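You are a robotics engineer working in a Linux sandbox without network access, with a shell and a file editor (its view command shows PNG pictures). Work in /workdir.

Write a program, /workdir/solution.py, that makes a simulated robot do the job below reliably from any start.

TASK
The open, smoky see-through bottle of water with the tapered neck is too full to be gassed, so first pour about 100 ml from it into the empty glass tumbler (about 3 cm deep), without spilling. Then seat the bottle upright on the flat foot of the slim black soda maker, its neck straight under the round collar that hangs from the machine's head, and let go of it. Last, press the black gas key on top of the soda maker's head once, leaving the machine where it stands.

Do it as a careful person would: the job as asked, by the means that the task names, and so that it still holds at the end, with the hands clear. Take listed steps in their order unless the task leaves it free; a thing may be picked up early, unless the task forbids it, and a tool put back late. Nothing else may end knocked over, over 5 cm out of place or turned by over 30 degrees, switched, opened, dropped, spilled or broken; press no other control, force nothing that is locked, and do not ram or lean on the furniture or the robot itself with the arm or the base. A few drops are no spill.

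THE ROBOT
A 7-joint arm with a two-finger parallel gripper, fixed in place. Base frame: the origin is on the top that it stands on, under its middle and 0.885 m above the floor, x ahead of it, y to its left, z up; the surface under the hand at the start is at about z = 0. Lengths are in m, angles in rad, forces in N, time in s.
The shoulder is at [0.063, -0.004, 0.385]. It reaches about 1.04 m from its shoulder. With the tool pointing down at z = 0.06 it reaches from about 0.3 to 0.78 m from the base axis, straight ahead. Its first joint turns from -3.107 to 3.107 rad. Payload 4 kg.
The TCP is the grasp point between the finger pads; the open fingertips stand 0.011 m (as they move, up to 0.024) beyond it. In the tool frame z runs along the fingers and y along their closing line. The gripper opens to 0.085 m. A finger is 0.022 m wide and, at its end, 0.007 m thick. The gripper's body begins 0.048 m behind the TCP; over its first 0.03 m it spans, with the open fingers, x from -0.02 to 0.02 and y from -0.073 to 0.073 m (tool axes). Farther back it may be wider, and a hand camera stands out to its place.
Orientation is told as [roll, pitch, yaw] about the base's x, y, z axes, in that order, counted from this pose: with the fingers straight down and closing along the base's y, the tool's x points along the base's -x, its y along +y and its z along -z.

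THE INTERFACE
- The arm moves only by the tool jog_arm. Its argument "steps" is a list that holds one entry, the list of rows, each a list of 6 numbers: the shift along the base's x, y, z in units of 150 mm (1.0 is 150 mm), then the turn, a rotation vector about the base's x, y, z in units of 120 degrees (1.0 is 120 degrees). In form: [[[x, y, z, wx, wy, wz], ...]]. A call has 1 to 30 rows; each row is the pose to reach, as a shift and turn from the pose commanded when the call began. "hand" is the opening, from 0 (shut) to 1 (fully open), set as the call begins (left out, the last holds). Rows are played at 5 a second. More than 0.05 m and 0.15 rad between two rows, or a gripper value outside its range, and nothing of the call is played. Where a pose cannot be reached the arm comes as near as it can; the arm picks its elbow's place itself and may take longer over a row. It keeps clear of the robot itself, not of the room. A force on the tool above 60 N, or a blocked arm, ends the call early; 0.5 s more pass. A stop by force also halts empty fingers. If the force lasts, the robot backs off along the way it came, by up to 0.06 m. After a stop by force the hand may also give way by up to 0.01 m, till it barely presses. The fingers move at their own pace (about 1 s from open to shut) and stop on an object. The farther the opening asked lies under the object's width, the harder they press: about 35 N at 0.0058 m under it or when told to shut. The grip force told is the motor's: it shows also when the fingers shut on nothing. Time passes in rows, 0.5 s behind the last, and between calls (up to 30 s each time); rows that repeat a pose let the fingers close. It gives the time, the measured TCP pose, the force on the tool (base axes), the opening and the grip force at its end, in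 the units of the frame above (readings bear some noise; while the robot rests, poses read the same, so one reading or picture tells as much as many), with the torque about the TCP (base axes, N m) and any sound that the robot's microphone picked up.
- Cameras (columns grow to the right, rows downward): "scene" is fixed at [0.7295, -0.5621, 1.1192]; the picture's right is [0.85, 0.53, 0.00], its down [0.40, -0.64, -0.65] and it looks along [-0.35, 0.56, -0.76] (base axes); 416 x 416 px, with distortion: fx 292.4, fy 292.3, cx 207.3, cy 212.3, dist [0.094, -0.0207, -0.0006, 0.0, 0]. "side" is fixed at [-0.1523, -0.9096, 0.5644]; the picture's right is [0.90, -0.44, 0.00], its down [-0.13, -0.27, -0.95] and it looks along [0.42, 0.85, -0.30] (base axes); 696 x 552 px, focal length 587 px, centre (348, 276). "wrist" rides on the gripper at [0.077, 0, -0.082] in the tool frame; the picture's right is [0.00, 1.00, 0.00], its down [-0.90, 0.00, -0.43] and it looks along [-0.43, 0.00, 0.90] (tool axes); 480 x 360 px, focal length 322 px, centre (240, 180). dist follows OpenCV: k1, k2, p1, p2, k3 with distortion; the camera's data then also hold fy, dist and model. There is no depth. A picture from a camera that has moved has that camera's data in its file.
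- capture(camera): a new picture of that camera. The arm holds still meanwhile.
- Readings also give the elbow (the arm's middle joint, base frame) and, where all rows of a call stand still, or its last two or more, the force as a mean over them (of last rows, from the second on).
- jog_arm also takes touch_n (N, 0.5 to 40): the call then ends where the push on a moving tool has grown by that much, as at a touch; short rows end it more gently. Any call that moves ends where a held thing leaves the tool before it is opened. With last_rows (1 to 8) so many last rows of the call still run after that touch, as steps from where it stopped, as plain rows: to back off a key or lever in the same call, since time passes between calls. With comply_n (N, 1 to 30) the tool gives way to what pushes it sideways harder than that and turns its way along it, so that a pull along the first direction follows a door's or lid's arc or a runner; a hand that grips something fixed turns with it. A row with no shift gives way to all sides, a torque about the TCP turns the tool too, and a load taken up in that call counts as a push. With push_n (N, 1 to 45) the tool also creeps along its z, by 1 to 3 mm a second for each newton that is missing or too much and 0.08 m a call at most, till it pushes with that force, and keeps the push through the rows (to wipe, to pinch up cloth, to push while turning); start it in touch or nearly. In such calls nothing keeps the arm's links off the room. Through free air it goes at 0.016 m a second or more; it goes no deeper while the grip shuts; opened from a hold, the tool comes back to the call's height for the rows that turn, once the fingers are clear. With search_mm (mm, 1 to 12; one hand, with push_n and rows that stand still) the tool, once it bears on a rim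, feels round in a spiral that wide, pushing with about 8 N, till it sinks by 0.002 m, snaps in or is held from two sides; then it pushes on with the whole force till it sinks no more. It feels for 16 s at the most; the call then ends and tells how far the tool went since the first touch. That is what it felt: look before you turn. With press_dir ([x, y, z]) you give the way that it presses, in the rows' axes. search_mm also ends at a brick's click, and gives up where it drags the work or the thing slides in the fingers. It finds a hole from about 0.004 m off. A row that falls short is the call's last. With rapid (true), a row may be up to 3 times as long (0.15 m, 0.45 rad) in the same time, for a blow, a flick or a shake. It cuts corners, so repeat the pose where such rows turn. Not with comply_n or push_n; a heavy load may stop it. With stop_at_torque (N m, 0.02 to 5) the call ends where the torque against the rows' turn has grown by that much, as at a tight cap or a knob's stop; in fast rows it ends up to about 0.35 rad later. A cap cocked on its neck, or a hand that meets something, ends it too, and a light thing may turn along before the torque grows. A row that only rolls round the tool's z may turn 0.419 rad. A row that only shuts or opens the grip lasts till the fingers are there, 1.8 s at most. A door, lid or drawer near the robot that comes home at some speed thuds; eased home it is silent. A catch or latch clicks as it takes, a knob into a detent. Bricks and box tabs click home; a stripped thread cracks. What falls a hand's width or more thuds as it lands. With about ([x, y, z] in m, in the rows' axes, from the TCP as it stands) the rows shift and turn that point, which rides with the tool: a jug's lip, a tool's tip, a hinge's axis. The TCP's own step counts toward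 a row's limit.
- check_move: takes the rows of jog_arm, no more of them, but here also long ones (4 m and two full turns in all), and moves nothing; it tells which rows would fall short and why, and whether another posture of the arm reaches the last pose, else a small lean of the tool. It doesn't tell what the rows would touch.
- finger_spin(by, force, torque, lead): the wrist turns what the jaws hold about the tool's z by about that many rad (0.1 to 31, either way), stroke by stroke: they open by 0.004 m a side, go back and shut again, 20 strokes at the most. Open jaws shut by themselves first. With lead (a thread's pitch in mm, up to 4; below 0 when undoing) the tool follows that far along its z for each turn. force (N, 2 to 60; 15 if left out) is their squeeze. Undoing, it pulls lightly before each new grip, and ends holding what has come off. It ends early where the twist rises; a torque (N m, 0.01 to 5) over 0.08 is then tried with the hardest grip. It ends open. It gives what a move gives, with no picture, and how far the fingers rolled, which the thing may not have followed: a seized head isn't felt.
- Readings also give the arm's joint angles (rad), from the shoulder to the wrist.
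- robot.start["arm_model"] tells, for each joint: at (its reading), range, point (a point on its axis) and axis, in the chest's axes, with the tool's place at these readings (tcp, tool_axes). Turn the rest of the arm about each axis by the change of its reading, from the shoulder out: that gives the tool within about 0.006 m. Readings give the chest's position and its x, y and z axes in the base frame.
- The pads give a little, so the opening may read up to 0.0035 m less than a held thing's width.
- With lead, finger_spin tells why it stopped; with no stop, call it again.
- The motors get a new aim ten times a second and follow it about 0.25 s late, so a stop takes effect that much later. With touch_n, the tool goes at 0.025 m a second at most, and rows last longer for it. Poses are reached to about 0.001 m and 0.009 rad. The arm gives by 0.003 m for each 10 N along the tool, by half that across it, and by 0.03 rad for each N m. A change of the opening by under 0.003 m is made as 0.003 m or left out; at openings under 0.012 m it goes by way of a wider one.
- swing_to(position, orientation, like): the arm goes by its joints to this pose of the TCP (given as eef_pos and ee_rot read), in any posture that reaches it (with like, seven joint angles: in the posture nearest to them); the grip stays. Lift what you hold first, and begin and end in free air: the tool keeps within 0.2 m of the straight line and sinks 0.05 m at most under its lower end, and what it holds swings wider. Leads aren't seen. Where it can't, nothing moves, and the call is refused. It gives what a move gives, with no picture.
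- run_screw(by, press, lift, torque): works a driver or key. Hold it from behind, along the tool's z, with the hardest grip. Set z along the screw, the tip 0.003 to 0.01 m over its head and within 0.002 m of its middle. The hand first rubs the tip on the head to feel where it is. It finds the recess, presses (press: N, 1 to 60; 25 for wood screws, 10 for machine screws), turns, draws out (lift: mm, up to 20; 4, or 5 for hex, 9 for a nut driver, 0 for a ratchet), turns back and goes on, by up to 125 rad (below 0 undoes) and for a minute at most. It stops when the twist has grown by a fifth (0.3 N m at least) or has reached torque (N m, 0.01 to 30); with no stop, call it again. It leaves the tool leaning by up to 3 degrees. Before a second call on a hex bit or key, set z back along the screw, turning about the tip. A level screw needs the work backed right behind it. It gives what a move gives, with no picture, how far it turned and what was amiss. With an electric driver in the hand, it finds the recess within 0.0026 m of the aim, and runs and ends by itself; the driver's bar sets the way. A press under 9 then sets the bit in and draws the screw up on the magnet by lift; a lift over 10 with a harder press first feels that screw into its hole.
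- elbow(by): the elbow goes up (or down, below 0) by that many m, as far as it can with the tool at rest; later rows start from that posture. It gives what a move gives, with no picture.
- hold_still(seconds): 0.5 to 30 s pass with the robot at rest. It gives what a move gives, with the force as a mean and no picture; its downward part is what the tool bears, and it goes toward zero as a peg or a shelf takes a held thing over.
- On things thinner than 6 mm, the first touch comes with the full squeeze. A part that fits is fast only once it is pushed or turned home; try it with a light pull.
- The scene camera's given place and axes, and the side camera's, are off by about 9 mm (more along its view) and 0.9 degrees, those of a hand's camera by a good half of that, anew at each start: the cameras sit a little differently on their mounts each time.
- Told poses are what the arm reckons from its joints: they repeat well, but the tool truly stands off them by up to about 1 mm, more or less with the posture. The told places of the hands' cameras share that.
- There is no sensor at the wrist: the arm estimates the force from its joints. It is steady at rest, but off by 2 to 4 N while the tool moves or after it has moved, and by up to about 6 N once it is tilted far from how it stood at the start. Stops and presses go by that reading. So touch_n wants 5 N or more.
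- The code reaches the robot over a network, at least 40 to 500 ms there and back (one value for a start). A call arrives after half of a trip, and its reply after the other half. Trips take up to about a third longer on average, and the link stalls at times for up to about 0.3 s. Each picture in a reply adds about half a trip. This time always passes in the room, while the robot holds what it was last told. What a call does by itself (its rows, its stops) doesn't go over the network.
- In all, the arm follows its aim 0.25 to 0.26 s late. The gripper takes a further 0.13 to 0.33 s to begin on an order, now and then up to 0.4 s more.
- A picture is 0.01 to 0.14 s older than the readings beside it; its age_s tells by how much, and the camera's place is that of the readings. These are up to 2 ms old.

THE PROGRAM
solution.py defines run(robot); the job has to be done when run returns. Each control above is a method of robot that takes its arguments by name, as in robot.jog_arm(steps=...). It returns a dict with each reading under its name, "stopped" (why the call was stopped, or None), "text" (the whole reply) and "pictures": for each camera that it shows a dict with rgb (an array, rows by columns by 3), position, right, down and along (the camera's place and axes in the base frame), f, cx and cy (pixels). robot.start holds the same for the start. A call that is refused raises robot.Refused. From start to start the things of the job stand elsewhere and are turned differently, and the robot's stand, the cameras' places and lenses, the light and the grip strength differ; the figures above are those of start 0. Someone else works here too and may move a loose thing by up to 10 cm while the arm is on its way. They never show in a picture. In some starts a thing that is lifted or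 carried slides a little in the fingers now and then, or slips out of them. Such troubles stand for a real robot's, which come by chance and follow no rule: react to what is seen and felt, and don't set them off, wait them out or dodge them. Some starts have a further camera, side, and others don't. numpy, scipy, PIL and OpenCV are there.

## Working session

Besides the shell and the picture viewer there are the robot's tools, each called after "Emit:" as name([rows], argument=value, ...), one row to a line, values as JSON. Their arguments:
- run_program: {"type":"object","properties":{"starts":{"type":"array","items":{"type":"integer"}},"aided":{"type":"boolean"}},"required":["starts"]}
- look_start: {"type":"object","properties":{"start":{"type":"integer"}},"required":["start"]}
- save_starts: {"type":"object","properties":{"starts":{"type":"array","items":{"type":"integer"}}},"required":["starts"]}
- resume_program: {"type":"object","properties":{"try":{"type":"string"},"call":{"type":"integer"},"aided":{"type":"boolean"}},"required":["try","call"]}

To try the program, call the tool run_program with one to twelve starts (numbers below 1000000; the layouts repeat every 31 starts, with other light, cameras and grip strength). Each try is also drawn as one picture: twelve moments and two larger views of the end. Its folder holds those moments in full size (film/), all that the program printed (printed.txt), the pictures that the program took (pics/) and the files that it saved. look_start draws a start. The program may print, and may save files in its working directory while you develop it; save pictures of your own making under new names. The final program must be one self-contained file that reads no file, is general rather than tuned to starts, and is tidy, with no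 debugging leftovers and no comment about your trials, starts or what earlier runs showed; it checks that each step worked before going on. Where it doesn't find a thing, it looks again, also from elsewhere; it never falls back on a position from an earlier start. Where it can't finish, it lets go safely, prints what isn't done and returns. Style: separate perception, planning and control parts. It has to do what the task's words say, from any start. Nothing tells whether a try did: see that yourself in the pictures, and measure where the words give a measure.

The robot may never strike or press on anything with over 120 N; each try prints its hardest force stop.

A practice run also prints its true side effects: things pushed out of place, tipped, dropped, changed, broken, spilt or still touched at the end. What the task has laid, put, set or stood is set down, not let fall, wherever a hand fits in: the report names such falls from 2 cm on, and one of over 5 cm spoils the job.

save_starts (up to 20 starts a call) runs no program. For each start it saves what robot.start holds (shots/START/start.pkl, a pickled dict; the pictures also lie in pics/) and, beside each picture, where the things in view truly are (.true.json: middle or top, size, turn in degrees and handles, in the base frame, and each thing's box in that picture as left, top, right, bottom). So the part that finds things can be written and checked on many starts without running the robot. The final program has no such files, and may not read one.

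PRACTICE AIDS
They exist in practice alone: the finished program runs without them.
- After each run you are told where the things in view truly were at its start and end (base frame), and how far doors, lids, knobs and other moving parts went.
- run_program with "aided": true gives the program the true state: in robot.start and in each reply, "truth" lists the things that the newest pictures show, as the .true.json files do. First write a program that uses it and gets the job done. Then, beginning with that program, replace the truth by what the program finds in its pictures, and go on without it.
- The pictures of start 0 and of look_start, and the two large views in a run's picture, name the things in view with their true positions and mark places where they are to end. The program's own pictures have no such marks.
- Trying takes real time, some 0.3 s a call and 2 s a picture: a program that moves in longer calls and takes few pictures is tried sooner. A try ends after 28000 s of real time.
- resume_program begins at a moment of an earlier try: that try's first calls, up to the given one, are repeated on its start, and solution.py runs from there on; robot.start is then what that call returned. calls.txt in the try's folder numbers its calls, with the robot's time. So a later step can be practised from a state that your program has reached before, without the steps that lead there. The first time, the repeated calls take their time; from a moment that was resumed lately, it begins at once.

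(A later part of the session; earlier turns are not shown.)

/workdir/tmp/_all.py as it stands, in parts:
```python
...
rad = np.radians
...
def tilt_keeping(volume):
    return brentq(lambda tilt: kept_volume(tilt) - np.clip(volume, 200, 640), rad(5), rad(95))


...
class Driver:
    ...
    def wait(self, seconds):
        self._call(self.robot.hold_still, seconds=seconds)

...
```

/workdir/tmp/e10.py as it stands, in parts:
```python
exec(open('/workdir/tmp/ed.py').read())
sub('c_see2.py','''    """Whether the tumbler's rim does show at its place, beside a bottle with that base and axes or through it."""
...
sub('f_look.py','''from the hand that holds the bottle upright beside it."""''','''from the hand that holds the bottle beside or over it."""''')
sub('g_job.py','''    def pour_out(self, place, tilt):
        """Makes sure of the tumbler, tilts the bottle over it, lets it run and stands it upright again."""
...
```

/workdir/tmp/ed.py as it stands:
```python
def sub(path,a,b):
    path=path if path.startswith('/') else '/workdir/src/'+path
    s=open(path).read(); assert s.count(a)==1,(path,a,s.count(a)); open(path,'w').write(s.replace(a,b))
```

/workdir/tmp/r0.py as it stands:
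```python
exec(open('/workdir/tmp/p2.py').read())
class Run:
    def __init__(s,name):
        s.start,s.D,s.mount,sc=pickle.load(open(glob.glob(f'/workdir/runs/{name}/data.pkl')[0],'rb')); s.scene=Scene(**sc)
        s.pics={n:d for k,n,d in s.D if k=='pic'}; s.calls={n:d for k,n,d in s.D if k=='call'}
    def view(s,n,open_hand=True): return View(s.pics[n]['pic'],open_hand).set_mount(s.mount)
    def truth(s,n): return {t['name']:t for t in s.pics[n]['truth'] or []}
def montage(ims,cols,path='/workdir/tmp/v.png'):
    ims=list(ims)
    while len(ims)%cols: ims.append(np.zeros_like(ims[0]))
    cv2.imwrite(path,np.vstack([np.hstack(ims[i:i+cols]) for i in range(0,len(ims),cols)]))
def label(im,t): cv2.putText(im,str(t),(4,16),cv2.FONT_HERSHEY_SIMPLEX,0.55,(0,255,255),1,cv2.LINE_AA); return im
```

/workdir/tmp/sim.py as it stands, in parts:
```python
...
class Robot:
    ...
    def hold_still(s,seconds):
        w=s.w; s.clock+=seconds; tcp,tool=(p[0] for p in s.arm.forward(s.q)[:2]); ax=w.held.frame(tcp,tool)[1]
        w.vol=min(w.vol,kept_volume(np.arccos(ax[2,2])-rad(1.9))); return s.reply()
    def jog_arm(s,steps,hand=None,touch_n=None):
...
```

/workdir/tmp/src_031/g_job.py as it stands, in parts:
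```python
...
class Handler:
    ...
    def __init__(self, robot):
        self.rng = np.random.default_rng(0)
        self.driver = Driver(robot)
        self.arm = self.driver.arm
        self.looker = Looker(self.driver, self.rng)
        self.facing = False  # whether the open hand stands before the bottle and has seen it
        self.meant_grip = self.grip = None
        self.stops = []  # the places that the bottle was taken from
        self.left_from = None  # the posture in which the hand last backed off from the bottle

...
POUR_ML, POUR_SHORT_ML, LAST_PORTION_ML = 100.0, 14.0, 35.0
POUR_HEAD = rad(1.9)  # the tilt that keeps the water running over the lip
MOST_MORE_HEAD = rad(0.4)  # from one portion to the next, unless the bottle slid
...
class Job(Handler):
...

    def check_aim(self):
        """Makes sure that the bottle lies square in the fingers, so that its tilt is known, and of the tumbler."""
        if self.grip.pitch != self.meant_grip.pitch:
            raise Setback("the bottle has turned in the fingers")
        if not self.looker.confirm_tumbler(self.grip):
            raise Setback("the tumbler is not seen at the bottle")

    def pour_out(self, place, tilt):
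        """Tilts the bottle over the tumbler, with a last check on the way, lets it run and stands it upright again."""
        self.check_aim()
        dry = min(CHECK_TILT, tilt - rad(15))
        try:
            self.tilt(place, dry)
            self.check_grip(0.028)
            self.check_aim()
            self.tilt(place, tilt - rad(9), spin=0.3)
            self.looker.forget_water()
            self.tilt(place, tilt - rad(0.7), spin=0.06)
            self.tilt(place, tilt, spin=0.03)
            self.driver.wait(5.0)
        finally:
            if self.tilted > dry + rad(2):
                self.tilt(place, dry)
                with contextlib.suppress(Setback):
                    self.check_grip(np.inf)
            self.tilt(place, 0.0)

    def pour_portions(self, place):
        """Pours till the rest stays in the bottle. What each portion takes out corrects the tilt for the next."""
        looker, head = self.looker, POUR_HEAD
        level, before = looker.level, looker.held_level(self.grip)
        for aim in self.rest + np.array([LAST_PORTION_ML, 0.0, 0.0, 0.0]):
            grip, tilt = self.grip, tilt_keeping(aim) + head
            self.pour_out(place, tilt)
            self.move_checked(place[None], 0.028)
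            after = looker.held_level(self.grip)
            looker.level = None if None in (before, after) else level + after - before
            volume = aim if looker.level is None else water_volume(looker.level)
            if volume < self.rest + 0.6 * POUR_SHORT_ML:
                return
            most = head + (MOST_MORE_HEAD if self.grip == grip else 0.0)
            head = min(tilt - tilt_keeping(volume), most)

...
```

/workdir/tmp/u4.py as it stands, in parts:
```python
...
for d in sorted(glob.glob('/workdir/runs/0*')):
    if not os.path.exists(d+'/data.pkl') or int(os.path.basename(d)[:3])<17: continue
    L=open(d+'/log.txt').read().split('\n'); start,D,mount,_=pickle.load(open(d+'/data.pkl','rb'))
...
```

View /workdir/runs/031_start862931/film.png

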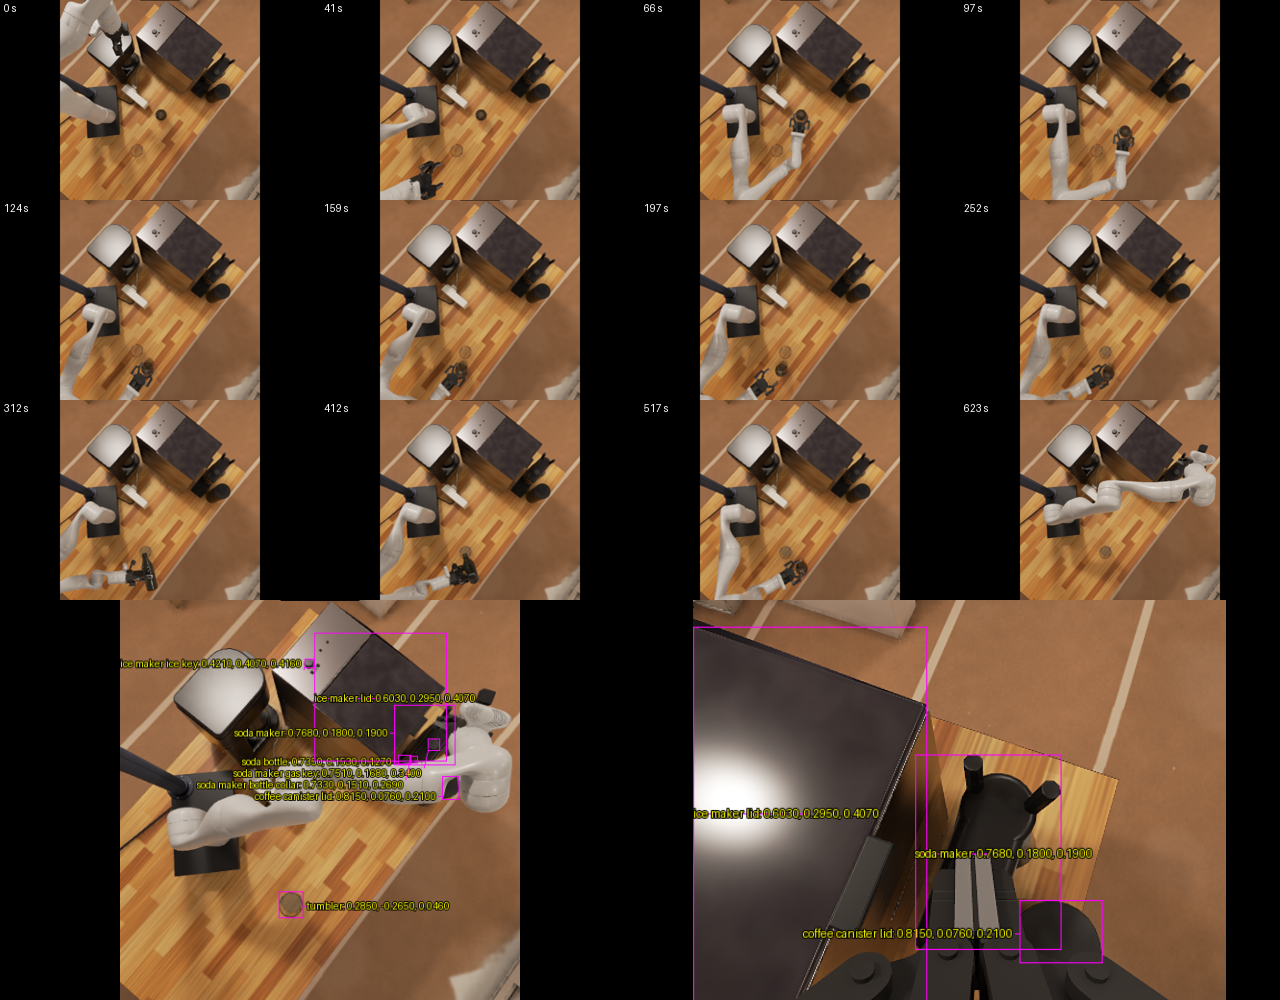

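```bash
cd /workdir && cat > tmp/e11.py <<'EOF'
exec(open('/workdir/tmp/ed.py').read())
sub('g_job.py','POUR_HEAD = rad(1.9)','POUR_HEAD = rad(1.7)')
sub('g_job.py','''    def check_aim(self):''','''    def creep_to(self, place, tilt):
        """Comes up to a tilt slowly and from below, since each motion ends a little off its aim."""
        self.tilt(place, tilt - rad(0.7), spin=0.06)
        for _ in range(4):
            if self.tilted < tilt - rad(0.25):
                self.tilt(place, tilt - rad(0.15), spin=0.03)

    def check_aim(self):''')
sub('g_job.py','''        """Tilts the bottle over the tumbler, with a last check on the way, lets it run and stands it upright again."""
''','''        """Tilts the bottle over the tumbler, lets it run and stands it upright again. Gives the tilt it reached."""
''')
sub('g_job.py','''            self.tilt(place, tilt - rad(0.7), spin=0.06)
            self.tilt(place, tilt, spin=0.03)
            self.driver.wait(5.0)
''','''            self.creep_to(place, tilt)
            self.driver.wait(5.0)
            return self.tilted
''')
sub('g_job.py','''            grip, tilt = self.grip, tilt_keeping(aim) + head
            self.pour_out(place, tilt)
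''','''            grip = self.grip
            tilt = self.pour_out(place, tilt_keeping(aim) + head)
''')
EOF
python tmp/e11.py && sed -n '/def tilt(self/,/def pour(self/p' src/g_job.py && sed -i 's/rad(1.9)))/rad(1.6)))/' tmp/sim.py && python tmp/sim.py 0:3 | cut -c1-200 && python build.py tmp/log.py
```

```text
    def tilt(self, place, end, **options):
        tilts = np.linspace(self.tilted, end, int(abs(end - self.tilted) / rad(3)) + 2)[1:]
        position, axes = pour_poses(self.grip, place[None], self.scene.tumbler, tilts)
        self.move(position[0], axes[0], **options)

    def creep_to(self, place, tilt):
        """Comes up to a tilt slowly and from below, since each motion ends a little off its aim."""
        self.tilt(place, tilt - rad(0.7), spin=0.06)
        for _ in range(4):
            if self.tilted < tilt - rad(0.25):
                self.tilt(place, tilt - rad(0.15), spin=0.03)

    def check_aim(self):
        """Makes sure that the bottle lies square in the fingers, so that its tilt is known, and of the tumbler."""
        if self.grip.pitch != self.meant_grip.pitch:
            raise Setback("the bottle has turned in the fingers")
        if not self.looker.confirm_tumbler(self.grip):
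            raise Setback("the tumbler is not seen at the bottle")

    def pour_out(self, place, tilt):
        """Tilts the bottle over the tumbler, lets it run and stands it upright again. Gives the tilt it reached."""
        self.check_aim()
        dry = min(CHECK_TILT, tilt - rad(15))
        try:
            self.tilt(place, dry)
            self.check_grip(0.028)
            self.check_aim()
            self.tilt(place, tilt - rad(9), spin=0.3)
            self.looker.forget_water()
            self.creep_to(place, tilt)
            self.driver.wait(5.0)
            return self.tilted
        finally:
            if self.tilted > dry + rad(2):
                self.tilt(place, dry)
                with contextlib.suppress(Setback):
                    self.check_grip(np.inf)
            self.tilt(place, 0.0)

    def pour_portions(self, place):
        """Pours till the rest stays in the bottle. What each portion takes out corrects the tilt for the next."""
        looker, head = self.looker, POUR_HEAD
        level, before = looker.level, looker.held_level(self.grip)
        for aim in self.rest + np.array([LAST_PORTION_ML, 0.0, 0.0, 0.0]):
            grip = self.grip
            tilt = self.pour_out(place, tilt_keeping(aim) + head)
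            self.move_checked(place[None], 0.028)
            after = looker.held_level(self.grip)
            looker.level = None if None in (before, after) else level + after - before
            volume = aim if looker.level is None else water_volume(looker.level)
            if volume < self.rest + 0.6 * POUR_SHORT_ML:
                return
            most = head + (MOST_MORE_HEAD if self.grip == grip else 0.0)
            head = min(tilt - tilt_keeping(volume), most)

    def pour(self):
0 ok   grasps 4 calls 106 cpu 14 gap 20/0@45 | pour 8 side-75 seat 14  
1 ok   grasps 3 calls 110 cpu 8 gap 19/0@45 | pour 8 side75 seat 13 slip  
2 ok   grasps 4 calls 109 cpu 14 gap 16/0@23 | pour 9 side-60 seat 14 slipx2  
```

Emit:
run_program(starts=[61990,262279,124304,668535,862931,482283], aided=true)

```text
start 61990: the program ran to its end; ended at 420 s after 197 calls; force stops 0; side effects: none; picture: runs/032_start61990/film.png
truly, at the start (base frame, m): soda bottle middle [0.536, -0.261, 0.111], turned 165.0 degrees; tumbler middle [0.004, -0.403, 0.046], turned -28.0 degrees; soda maker stand top [0.675, -0.262, 0.016], turned -90.0 degrees; soda maker gas key middle [0.7, -0.262, 0.34], slid to -0.0 (shut 0.0, open 0.004); soda maker bottle collar middle [0.675, -0.262, 0.269], slid to 0.0 (shut 0.0, open 0.03); ice maker lid middle [0.685, -0.068, 0.407], turned to -0.0 degrees (shut 0.0, open 100.0); coffee canister lid middle [0.68, -0.372, 0.21], turned 90.0 degrees
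truly, at the end (base frame, m): soda bottle middle [0.677, -0.261, 0.127], turned 130.0 degrees; tumbler middle [0.004, -0.403, 0.046], turned -28.0 degrees; ice maker lid middle [0.685, -0.068, 0.407], turned to -0.0 degrees (shut 0.0, open 100.0); soda maker bottle collar middle [0.675, -0.262, 0.269], slid to 0.0 (shut 0.0, open 0.03); coffee canister lid middle [0.68, -0.372, 0.21], turned 90.0 degrees; soda maker middle [0.72, -0.265, 0.19], turned -90.0 degrees
truly, parts that move: soda maker gas key slides from 0 (shut) to 4 (open) mm: -0 at the start, -0 to 4 on the way, -0 at the end; soda maker bottle collar slides from 0 (shut) to 30 (open) mm: 0 at the start, 0 to 0 on the way, 0 at the end; ice maker lid turns from 0 (shut) to 100 (open) degrees: -0 at the start, -0 to -0 on the way, -0 at the end; coffee machine lid turns from 0 (shut) to 100 (open) degrees: -0 at the start, -0 to -0 on the way, -0 at the end; ice maker ice key slides from 0 (shut) to 4 (open) mm: -0 at the start, -0 to -0 on the way, -0 at the end

start 262279: the program ran to its end; ended at 354 s after 173 calls; force stops 0; side effects: none; picture: runs/032_start262279/film.png
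truly, at the start (base frame, m): soda bottle middle [0.509, 0.196, 0.111], turned -172.0 degrees; tumbler middle [0.35, -0.006, 0.046], turned 123.0 degrees; soda maker stand top [0.412, 0.625, 0.016], turned 0.0 degrees; soda maker gas key middle [0.412, 0.65, 0.34], slid to -0.0 (shut 0.0, open 0.004)
truly, at the end (base frame, m): soda bottle middle [0.412, 0.624, 0.127], turned -154.0 degrees; tumbler middle [0.35, -0.006, 0.046], turned 123.0 degrees; soda maker stand top [0.412, 0.625, 0.016], turned 0.0 degrees; soda maker gas key middle [0.412, 0.65, 0.34], slid to -0.0 (shut 0.0, open 0.004); ice maker lid middle [0.219, 0.635, 0.407], turned to -0.0 degrees (shut 0.0, open 100.0); soda maker bottle collar middle [0.412, 0.625, 0.269], slid to 0.0 (shut 0.0, open 0.03); coffee canister lid middle [0.522, 0.63, 0.21], turned 180.0 degrees; soda maker middle [0.416, 0.67, 0.19], turned 0.0 degrees; ice maker ice key middle [0.01, 0.585, 0.416], slid to -0.0 (shut 0.0, open 0.004); coffee canister middle [0.522, 0.63, 0.1], turned 180.0 degrees; ice maker middle [0.14, 0.635, 0.205], turned 90.0 degrees
truly, parts that move: soda maker gas key slides from 0 (shut) to 4 (open) mm: -0 at the start, -0 to 4 on the way, -0 at the end; ice maker lid turns from 0 (shut) to 100 (open) degrees: -0 at the start, -0 to -0 on the way, -0 at the end; ice maker ice key slides from 0 (shut) to 4 (open) mm: -0 at the start, -0 to -0 on the way, -0 at the end; soda maker bottle collar slides from 0 (shut) to 30 (open) mm: 0 at the start, 0 to 0 on the way, 0 at the end; coffee machine lid turns from 0 (shut) to 100 (open) degrees: -0 at the start, -0 to -0 on the way, -0 at the end

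start 124304: the program ran to its end; ended at 294 s after 147 calls; force stops 0; side effects: none; picture: runs/032_start124304/film.png
truly, at the start (base frame, m): soda bottle middle [0.29, 0.42, 0.111], turned 139.0 degrees; tumbler middle [0.091, 0.279, 0.046], turned -114.0 degrees; soda maker stand top [0.521, 0.575, 0.016], turned -45.0 degrees; soda maker gas key middle [0.539, 0.593, 0.34], slid to -0.0 (shut 0.0, open 0.004)
truly, at the end (base frame, m): soda bottle middle [0.52, 0.575, 0.127], turned 57.0 degrees; tumbler middle [0.091, 0.279, 0.046], turned -114.0 degrees; soda maker gas key middle [0.539, 0.593, 0.34], slid to -0.0 (shut 0.0, open 0.004); ice maker lid middle [0.391, 0.719, 0.407], turned to -0.0 degrees (shut 0.0, open 100.0); soda maker bottle collar middle [0.521, 0.575, 0.269], slid to 0.0 (shut 0.0, open 0.03); coffee canister lid middle [0.602, 0.501, 0.21], turned 135.0 degrees; soda maker middle [0.555, 0.604, 0.19], turned -45.0 degrees; ice maker ice key middle [0.209, 0.831, 0.416], slid to -0.0 (shut 0.0, open 0.004)
truly, parts that move: soda maker gas key slides from 0 (shut) to 4 (open) mm: -0 at the start, -0 to 4 on the way, -0 at the end; ice maker lid turns from 0 (shut) to 100 (open) degrees: -0 at the start, -0 to -0 on the way, -0 at the end; soda maker bottle collar slides from 0 (shut) to 30 (open) mm: 0 at the start, 0 to 0 on the way, 0 at the end; ice maker ice key slides from 0 (shut) to 4 (open) mm: -0 at the start, -0 to -0 on the way, -0 at the end

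start 668535: the program ran to its end; ended at 380 s after 168 calls; force stops 0; side effects: none; picture: runs/032_start668535/film.png
truly, at the start (base frame, m): soda bottle middle [0.453, 0.193, 0.111], turned 78.0 degrees; tumbler middle [0.39, 0.047, 0.046], turned 79.0 degrees; soda maker stand top [0.312, 0.625, 0.016], turned 0.0 degrees; soda maker gas key middle [0.312, 0.65, 0.34], slid to -0.0 (shut 0.0, open 0.004)
truly, at the end (base frame, m): soda bottle middle [0.312, 0.627, 0.127], turned 69.0 degrees; tumbler middle [0.39, 0.047, 0.046], turned 79.0 degrees; ice maker lid middle [0.119, 0.635, 0.407], turned to -0.0 degrees (shut 0.0, open 100.0); soda maker bottle collar middle [0.312, 0.625, 0.269], slid to 0.0 (shut 0.0, open 0.03); coffee canister lid middle [0.422, 0.63, 0.21], turned 180.0 degrees; soda maker middle [0.316, 0.67, 0.19], turned 0.0 degrees; ice maker ice key middle [-0.09, 0.585, 0.416], slid to -0.0 (shut 0.0, open 0.004)
truly, parts that move: soda maker gas key slides from 0 (shut) to 4 (open) mm: -0 at the start, -0 to 4 on the way, -0 at the end; ice maker lid turns from 0 (shut) to 100 (open) degrees: -0 at the start, -0 to -0 on the way, -0 at the end; soda maker bottle collar slides from 0 (shut) to 30 (open) mm: 0 at the start, 0 to 0 on the way, 0 at the end; ice maker ice key slides from 0 (shut) to 4 (open) mm: -0 at the start, -0 to -0 on the way, -0 at the end

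start 862931: the program ran to its end; ended at 564 s after 264 calls; force stops 0; side effects: none; picture: runs/032_start862931/film.png
truly, at the start (base frame, m): soda bottle middle [0.415, -0.029, 0.111], turned 19.0 degrees; tumbler middle [0.227, -0.248, 0.046], turned 99.0 degrees; soda maker stand top [0.733, 0.151, 0.016], turned -45.0 degrees; soda maker gas key middle [0.751, 0.168, 0.34], slid to -0.0 (shut 0.0, open 0.004); ice maker ice key middle [0.421, 0.407, 0.416], slid to -0.0 (shut 0.0, open 0.004); coffee machine lid middle [0.168, 0.387, 0.346], turned to -0.0 degrees (shut 0.0, open 100.0); ice maker lid middle [0.603, 0.295, 0.407], turned to -0.0 degrees (shut 0.0, open 100.0); coffee machine middle [0.172, 0.391, 0.167], turned 135.0 degrees
truly, at the end (base frame, m): soda bottle middle [0.736, 0.154, 0.127], turned 24.0 degrees; tumbler middle [0.227, -0.248, 0.046], turned 99.0 degrees; soda maker gas key middle [0.751, 0.168, 0.34], slid to -0.0 (shut 0.0, open 0.004); soda maker bottle collar middle [0.733, 0.151, 0.269], slid to 0.0 (shut 0.0, open 0.03); ice maker lid middle [0.603, 0.295, 0.407], turned to -0.0 degrees (shut 0.0, open 100.0); coffee canister lid middle [0.815, 0.076, 0.21], turned 135.0 degrees; soda maker middle [0.768, 0.18, 0.19], turned -45.0 degrees; coffee canister middle [0.815, 0.076, 0.1], turned 135.0 degrees; ice maker middle [0.548, 0.35, 0.205], turned 45.0 degrees; ice maker ice key middle [0.421, 0.407, 0.416], slid to -0.0 (shut 0.0, open 0.004)
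truly, parts that move: soda maker gas key slides from 0 (shut) to 4 (open) mm: -0 at the start, -0 to 4 on the way, -0 at the end; ice maker ice key slides from 0 (shut) to 4 (open) mm: -0 at the start, -0 to -0 on the way, -0 at the end; coffee machine lid turns from 0 (shut) to 100 (open) degrees: -0 at the start, -0 to -0 on the way, -0 at the end; ice maker lid turns from 0 (shut) to 100 (open) degrees: -0 at the start, -0 to -0 on the way, -0 at the end; soda maker bottle collar slides from 0 (shut) to 30 (open) mm: 0 at the start, 0 to 0 on the way, 0 at the end

start 482283: the program ran to its end; ended at 436 s after 185 calls; force stops 0; side effects: none; picture: runs/032_start482283/film.png
truly, at the start (base frame, m): soda bottle middle [0.438, 0.359, 0.111], turned 105.0 degrees; tumbler middle [0.368, -0.035, 0.046], turned -164.0 degrees; soda maker stand top [0.312, 0.625, 0.016], turned 0.0 degrees; soda maker gas key middle [0.312, 0.65, 0.34], slid to -0.0 (shut 0.0, open 0.004)
truly, at the end (base frame, m): soda bottle middle [0.314, 0.627, 0.127], turned 61.0 degrees; tumbler middle [0.286, -0.041, 0.046], turned -168.0 degrees; soda maker gas key middle [0.312, 0.65, 0.34], slid to -0.0 (shut 0.0, open 0.004); ice maker lid middle [0.119, 0.635, 0.407], turned to -0.0 degrees (shut 0.0, open 100.0); soda maker bottle collar middle [0.312, 0.625, 0.269], slid to 0.0 (shut 0.0, open 0.03); coffee canister lid middle [0.422, 0.63, 0.21], turned 180.0 degrees; soda maker middle [0.316, 0.67, 0.19], turned 0.0 degrees; ice maker ice key middle [-0.09, 0.585, 0.416], slid to -0.0 (shut 0.0, open 0.004)
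truly, parts that move: soda maker gas key slides from 0 (shut) to 4 (open) mm: -0 at the start, -0 to 4 on the way, -0 at the end; ice maker lid turns from 0 (shut) to 100 (open) degrees: -0 at the start, -0 to -0 on the way, -0 at the end; ice maker ice key slides from 0 (shut) to 4 (open) mm: -0 at the start, -0 to -0 on the way, -0 at the end; soda maker bottle collar slides from 0 (shut) to 30 (open) mm: 0 at the start, 0 to 0 on the way, 0 at the end
```

```bash
cd /workdir && python tmp/B.py '032*'; sed -i "s/\[:3\])<17/[:3])<int(os.environ.get('FROM',17))/" tmp/u4.py; FROM=32 python tmp/u4.py
```

```text
== 032_start124304  end  294.0 
   levels [0.1174, 0.0929] poured [100] in hand [[70, 103]] grasps 3 swings 30 bottle err max 1.7 held min 0.61 seat off 1.0 maker err 0.4
== 032_start262279  end  353.4 
     67.3  #29 shift [  2.  -14.7] -0.1deg 0.98 
     76.7  #35 shift [ 2.7 -0.1] -0.3deg 1.00 
    152.8  #75 shift [ 2.  -2.7] -0.5deg 0.53 
    177.7  #86 shift [1.  2.9] -0.9deg 0.55 
    210.7  #100 shift [0.8 2.6] -0.9deg 0.54 
   levels [0.1185, 0.0943] poured [99] in hand [[53, 99]] grasps 3 swings 23 bottle err max 1.7 held min 0.53 seat off 1.0 maker err 0.2
== 032_start482283  end  435.5 
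    115.0 < rim_missing [0.3676, -0.0348] [0.2878, 0.0549, 0.0] <(3, 3)> = True cpu 0.0
    121.1 < locate_tumbler = False cpu 0.0
    412.3  #177 bottle err 3.3 fs
   #45 tumbler moved [0.368, -0.035, 0.046] [0.286, -0.041, 0.046]
   levels [0.1186, 0.0921] poured [108] in hand [[69, 110]] grasps 4 swings 26 bottle err max 3.3 held min 0.53 seat off 2.8 maker err 1.8
== 032_start61990  end  420.0 
     28.2  survey again
   levels [0.1181, 0.0954] poured [92] in hand [[80, 99]] grasps 3 swings 35 bottle err max 1.8 held min 0.58 seat off 2.2 maker err 2.1
== 032_start668535  end  380.1 
   levels [0.1179, 0.0941] poured [97] in hand [[72, 105]] grasps 3 swings 19 bottle err max 2.8 held min 0.52 seat off 2.0 maker err 0.5
== 032_start862931  end  563.8 
    168.3  #77 shift [ 1.  -0.4] -3.3deg 0.58 
    175.4  #80 shift [ 2.9 -2.5] -5.1deg 0.54 
    175.4 ! check_grip Setback the bottle slid in the fingers
    232.9  #106 shift [ 2.  -0.1] -5.3deg 0.57 
    268.3  #124 shift [2.8 1.1] -1.6deg 0.54 
    304.0  #138 shift [ 2.4 -2.4] -4.9deg 0.55 
    306.6  #140 shift [ 3.4 -2.7] -0.0deg 0.58 
    491.0  #229 shift [ 2.1 -2.8] -2.7deg 0.92 
    511.3  #241 shift [0.8 1.4] -0.3deg 0.94 ERR [-0.6  0.4  3.3] -2deg
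   levels [0.1189, 0.1005, 0.0953] poured [75, 96] in hand [[], [1], [-2], [1, 19]] grasps 6 swings 18 bottle err max 2.0 held min 0.54 seat off 4.2 maker err 1.2
032_start124304 | [82.89 got-0.14 max-0.12 head 1.36 dv 70] [83.78 got-0.01 max-0.11 head 1.22 dv 33]
032_start262279 | [82.77 got-0.26 max-0.17 head 1.88 dv 53 slid] [84.01 got+0.11 max+0.11 head 1.87 dv 46 slid]
032_start482283 | [82.74 got+0.02 max+0.02 head 1.58 dv 69] [83.84 got+0.15 max+0.15 head 1.38 dv 41]
032_start61990 | [82.76 got+0.06 max+0.06 head 1.19 dv 80] [83.49 got+0.05 max+0.05 head 1.25 dv 19]
032_start668535 | [82.84 got+0.06 max+0.06 head 1.53 dv 72] [83.90 got+0.07 max+0.04 head 1.44 dv 33]
032_start862931 | | [82.70 got-0.14 max-0.14 head 1.16 dv 1 slid] | [82.70 got+0.24 max+0.24 head 1.65 dv -2 slid] | [82.70 got-0.08 max-0.08 head 1.24 dv 1] [83.47 got+0.14 max+0.14 head 1.61 dv 18]
```

```bash
cd /workdir && grep -n "< line_up\|< held_shift\|seconds\|! \|> grasp\|hand': 0.0" runs/032_start862931/log.txt | sed 's/  */ /g' | cut -c1-200 | sed -n 1,90p
```

```text
71: 56.5 > grasp Grip(0.1000 18.0 0.0030) 1.3090 
79: 65.2 . #26 rows 1 {'hand': 0.0} tcp [0.4144, -0.0322, 0.0998] F [1.7, 1.8, 2.5] op 0.0740 gf 21 
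84: 66.4 < held_shift Grip(0.1000 18.0 0.0030) = [-0.0002, 0.0001, 0.0014, 0.0001, -0.001] cpu 1.3
90: 70.2 < held_shift Grip(0.1000 18.0 0.0030) = [0.0, 0.0001, 0.0014, -0.0021, 0.0006] cpu 1.4
96: 74.2 < held_shift Grip(0.1000 18.0 0.0030) = [0.0003, 0.0005, 0.0013, -0.0069, 0.0009] cpu 1.5
102: 78.1 < held_shift Grip(0.1000 18.0 0.0030) = [0.0008, 0.0005, 0.0011, -0.009, 0.0034] cpu 1.5
108: 82.2 < held_shift Grip(0.1000 18.0 0.0030) = [-0.0001, 0.0006, 0.001, -0.0056, 0.0007] cpu 1.4
114: 85.9 < held_shift Grip(0.1000 18.0 0.0030) = [-0.0006, 0.0002, -0.0017, -0.0163, -0.0005] cpu 1.3
120: 89.5 < held_shift Grip(0.1000 18.0 0.0030) = [0.0, 0.0001, -0.0015, -0.0172, -0.0025] cpu 1.3
126: 93.1 < held_shift Grip(0.1000 18.0 0.0030) = [-0.0003, 0.0003, -0.002, -0.0301, -0.0045] cpu 1.4
132: 96.8 < held_shift Grip(0.1000 18.0 0.0030) = [-0.0013, 0.0003, -0.0012, 0.0192, -0.0023] cpu 1.4
138: 100.4 < held_shift Grip(0.1000 18.0 0.0030) = [-0.0004, 0.0004, -0.0016, -0.0166, -0.0015] cpu 1.6
144: 104.3 < held_shift Grip(0.1000 18.0 0.0030) = [-0.0012, 0.0003, -0.0016, 0.0164, -0.0029] cpu 1.6
150: 108.4 < held_shift Grip(0.1000 18.0 0.0030) = [-0.0012, 0.0003, -0.0015, 0.0154, 0.003] cpu 1.4
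156: 112.3 < held_shift Grip(0.1000 18.0 0.0030) = [0.001, 0.0002, -0.002, -0.0428, -0.0008] cpu 1.4
176: 122.7 < line_up = Carry(here [0.226, -0.366, 0.015, 0.4672]->[0.2267, -0.3679, 0.015, 0.5236] cost 9.4) cpu 25.9
178: 122.7 > grasp Grip(0.0830 13.0 0.0030) 0.4672 
186: 134.8 . #61 rows 1 {'hand': 0.0} tcp [0.2226, -0.3679, 0.0836] F [1.8, 1.3, 2.2] op 0.0725 gf 20 
191: 136.0 < held_shift Grip(0.0830 13.0 0.0030) = [0.0006, 0.0003, -0.0008, -0.0083, 0.0032] cpu 1.2
197: 139.8 < held_shift Grip(0.0830 13.0 0.0030) = [0.0011, 0.0002, -0.0002, -0.007, 0.0009] cpu 1.4
214: 148.3 < held_shift Grip(0.0830 13.0 0.0030) = [0.0003, -0.0001, 0.0003, -0.0097, -0.002] cpu 1.1
229: 165.7 . #75 {'seconds': 5.0} tcp [0.2245, -0.3844, 0.1215] F [0.5, 2.5, -2.8] op 0.0725 gf 21 
235: 168.3 < held_shift Grip(0.0830 13.0 0.0030) = [0.001, -0.0003, -0.0004, -0.0572, -0.0005] cpu 1.2
244: 175.4 < held_shift Grip(0.0830 16.3 0.0030) = [0.0029, 0.0003, -0.0025, -0.0893, 0.0045] cpu 1.0
245: 175.4 ! check_grip Setback the bottle slid in the fingers
246: 175.4 ! pour_portions Setback the bottle slid in the fingers
266: 185.9 < line_up = Carry(here [0.2344, -0.363, 0.015, 0.5223]->[0.2267, -0.3679, 0.015, 0.5236] cost 9.4) cpu 3.1
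268: 185.9 > grasp Grip(0.0830 13.0 0.0030) 0.5223 
276: 197.4 . #89 rows 1 {'hand': 0.0} tcp [0.2312, -0.365, 0.0831] F [1.1, 2.8, 2.7] op 0.0725 gf 20 
281: 198.7 < held_shift Grip(0.0830 13.0 0.0030) = [0.0001, 0.0005, 0.0007, 0.0018, -0.0019] cpu 1.2
287: 202.3 < held_shift Grip(0.0830 13.0 0.0030) = [0.0007, 0.0006, 0.0003, -0.0085, -0.0029] cpu 1.4
293: 205.8 < held_shift Grip(0.0830 13.0 0.0030) = [0.0001, 0.0005, 0.0002, -0.0017, 0.0003] cpu 1.4
310: 213.6 < held_shift Grip(0.0830 13.0 0.0030) = [0.0003, -0.0003, 0.0011, -0.0126, -0.0024] cpu 1.3
323: 230.3 . #104 {'seconds': 5.0} tcp [0.2241, -0.3843, 0.1207] F [0.7, 2.7, -3.6] op 0.0725 gf 21 
329: 232.9 < held_shift Grip(0.0830 13.0 0.0030) = [0.002, -0.0001, -0.0001, -0.0925, -0.0051] cpu 0.9
338: 239.6 < held_shift Grip(0.0830 18.3 0.0030) = [0.0015, 0.0008, -0.0009, 0.011, 0.001] cpu 1.0
346: 239.6 ! check_aim Setback the bottle has turned in the fingers
347: 239.6 ! pour_out Setback the bottle has turned in the fingers
348: 239.6 ! pour_portions Setback the bottle has turned in the fingers
368: 251.2 < line_up = Carry(here [0.2256, -0.3673, 0.015, 0.5225]->[0.2392, -0.3672, 0.015, 0.6283] cost 8.6) cpu 2.9
370: 251.2 > grasp Grip(0.0830 13.0 0.0030) 0.5225 
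378: 262.5 . #119 rows 1 {'hand': 0.0} tcp [0.2217, -0.3697, 0.0831] F [1.6, 3.8, 3.1] op 0.0725 gf 22 
383: 263.7 < held_shift Grip(0.0830 13.0 0.0030) = [0.0021, 0.0005, 0.0006, -0.0165, 0.0025] cpu 1.5
389: 268.3 < held_shift Grip(0.0830 13.0 0.0030) = [0.0021, 0.0012, 0.0007, -0.0123, -0.0016] cpu 1.4
406: 276.3 < held_shift Grip(0.0830 13.0 0.0030) = [0.0014, -0.0003, 0.0013, -0.0042, -0.0016] cpu 1.0
421: 294.1 . #133 {'seconds': 5.0} tcp [0.2382, -0.3832, 0.1216] F [1.4, 1.9, -2.8] op 0.0725 gf 20 
427: 296.8 < held_shift Grip(0.0830 13.0 0.0030) = [0.001, -0.0002, 0.0009, -0.0021, 0.0029] cpu 1.2
436: 304.0 < held_shift Grip(0.0830 13.0 0.0030) = [0.0024, 0.0006, -0.0024, -0.0854, 0.0006] cpu 1.0
442: 306.6 < held_shift Grip(0.0830 17.9 0.0030) = [0.0034, 0.0004, -0.0027, -0.0007, 0.0017] cpu 1.1
448: 309.3 < held_shift Grip(0.0857 17.9 0.0064) = [-0.0025, 0.0007, -0.0002, -0.0023, 0.0026] cpu 1.1
456: 309.3 ! check_aim Setback the bottle has turned in the fingers
457: 309.3 ! pour_out Setback the bottle has turned in the fingers
458: 309.3 ! pour_portions Setback the bottle has turned in the fingers
478: 321.0 < line_up = Carry(here [0.2377, -0.368, 0.015, 0.6334]->[0.2392, -0.3672, 0.015, 0.6283] cost 8.5) cpu 2.3
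480: 321.0 > grasp Grip(0.0830 13.0 0.0030) 0.6334 
488: 331.6 . #152 rows 1 {'hand': 0.0} tcp [0.2354, -0.3699, 0.0831] F [2.5, 3.1, 2.4] op 0.0725 gf 20 
493: 332.8 < held_shift Grip(0.0830 13.0 0.0030) = [0.0006, 0.0003, 0.0005, -0.0021, -0.0013] cpu 1.6
499: 335.7 < held_shift Grip(0.0830 13.0 0.0030) = [0.0002, 0.0008, 0.0001, -0.0029, -0.0012] cpu 1.3
516: 343.7 < held_shift Grip(0.0830 13.0 0.0030) = [0.0003, -0.0002, 0.0014, -0.0203, 0.0022] cpu 1.0
529: 360.4 . #165 {'seconds': 5.0} tcp [0.238, -0.3836, 0.1216] F [0.3, 0.8, -2.3] op 0.0725 gf 21 
535: 363.0 < held_shift Grip(0.0830 13.0 0.0030) = [0.0006, -0.0002, 0.0012, -0.0158, -0.0024] cpu 1.2
544: 369.9 < held_shift Grip(0.0830 13.0 0.0030) = [0.0008, 0.0007, 0.0011, -0.0125, 0.0027] cpu 1.0
560: 377.9 < held_shift Grip(0.0830 13.0 0.0030) = [-0.0005, -0.0003, 0.0013, -0.0096, -0.0008] cpu 1.1
573: 394.8 . #179 {'seconds': 5.0} tcp [0.2384, -0.3841, 0.123] F [1.5, 1.9, -2.9] op 0.0725 gf 21 
579: 397.4 < held_shift Grip(0.0830 13.0 0.0030) = [0.0001, -0.0002, 0.0009, -0.0204, -0.0012] cpu 0.9
588: 404.1 < held_shift Grip(0.0830 13.0 0.0030) = [0.001, 0.0006, 0.0009, -0.0201, 0.0018] cpu 1.1
649: 442.2 < line_up = Carry([0.2395, -0.3664, 0.015, 0.1745]->[0.6529, 0.0702, 0.015, 0.8765] cost 13.9) cpu 2.2
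651: 442.2 > grasp Grip(0.1000 18.0 0.0070) 0.1745 
659: 450.8 . #205 rows 1 {'hand': 0.0} tcp [0.231, -0.3686, 0.1001] F [0.6, 2.1, 3.2] op 0.0732 gf 21 
664: 452.1 < held_shift Grip(0.1000 18.0 0.0070) = [0.0008, 0.001, 0.0017, 0.0118, 0.001] cpu 1.4
670: 455.7 < held_shift Grip(0.1000 18.0 0.0070) = [0.0018, 0.0008, 0.0003, -0.0299, 0.0028] cpu 1.4
676: 459.3 < held_shift Grip(0.1000 18.0 0.0070) = [0.0013, 0.0006, 0.0009, -0.0059, 0.0051] cpu 1.4
682: 462.8 < held_shift Grip(0.1000 18.0 0.0070) = [0.0012, 0.0004, 0.0009, -0.0039, 0.0045] cpu 1.3
688: 466.3 < held_shift Grip(0.1000 18.0 0.0070) = [0.0007, 0.0004, 0.0013, 0.0062, -0.0003] cpu 1.3
694: 469.8 < held_shift Grip(0.1000 18.0 0.0070) = [0.0017, 0.0007, -0.0007, 0.0106, -0.0002] cpu 1.3
700: 473.3 < held_shift Grip(0.1000 18.0 0.0070) = [0.0014, 0.0005, 0.0008, 0.0032, 0.0032] cpu 1.3
706: 476.8 < held_shift Grip(0.1000 18.0 0.0070) = [0.0011, 0.0006, 0.001, 0.0004, 0.005] cpu 1.4
712: 480.3 < held_shift Grip(0.1000 18.0 0.0070) = [0.0015, 0.0006, 0.0008, -0.0011, 0.0023] cpu 1.4
718: 484.0 < held_shift Grip(0.1000 18.0 0.0070) = [0.0018, 0.0003, 0.0012, -0.0032, 0.0044] cpu 1.4
724: 487.6 < held_shift Grip(0.1000 18.0 0.0070) = [0.0015, 0.0003, 0.0011, 0.0004, 0.0028] cpu 1.3
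730: 491.0 < held_shift Grip(0.1000 18.0 0.0070) = [0.0021, 0.001, -0.0028, -0.0469, 0.0028] cpu 1.3
736: 493.7 < held_shift Grip(0.1028 18.0 0.0070) = [0.0015, 0.0003, 0.0008, -0.0116, 0.002] cpu 1.4
742: 497.3 < held_shift Grip(0.1028 18.0 0.0070) = [0.0013, 0.0008, 0.0001, -0.035, 0.0008] cpu 1.3
747: 500.8 < held_shift Grip(0.1028 18.0 0.0070) = [0.0009, 0.0006, 0.0008, -0.0103, 0.0004] cpu 1.3
752: 504.2 < held_shift Grip(0.1028 18.0 0.0070) = [0.0011, 0.0005, 0.0007, -0.0151, 0.0019] cpu 1.2
757: 507.7 < held_shift Grip(0.1028 18.0 0.0070) = [0.0018, 0.0007, 0.0006, -0.0456, 0.0024] cpu 1.4
762: 511.3 < held_shift Grip(0.1028 18.0 0.0070) = [0.0008, 0.0007, 0.0014, -0.0057, 0.0009] cpu 1.3
768: 514.6 < held_shift Grip(0.1028 18.0 0.0070) = [0.0015, 0.0007, 0.0006, -0.0304, -0.0027] cpu 1.3
773: 519.5 < held_shift Grip(0.1028 18.0 0.0070) = [0.001, 0.0008, 0.0011, -0.0113, 0.0021] cpu 1.3
778: 524.0 < held_shift Grip(0.1028 18.0 0.0070) = [0.0009, 0.0008, 0.0013, -0.0067, 0.004] cpu 1.2
```

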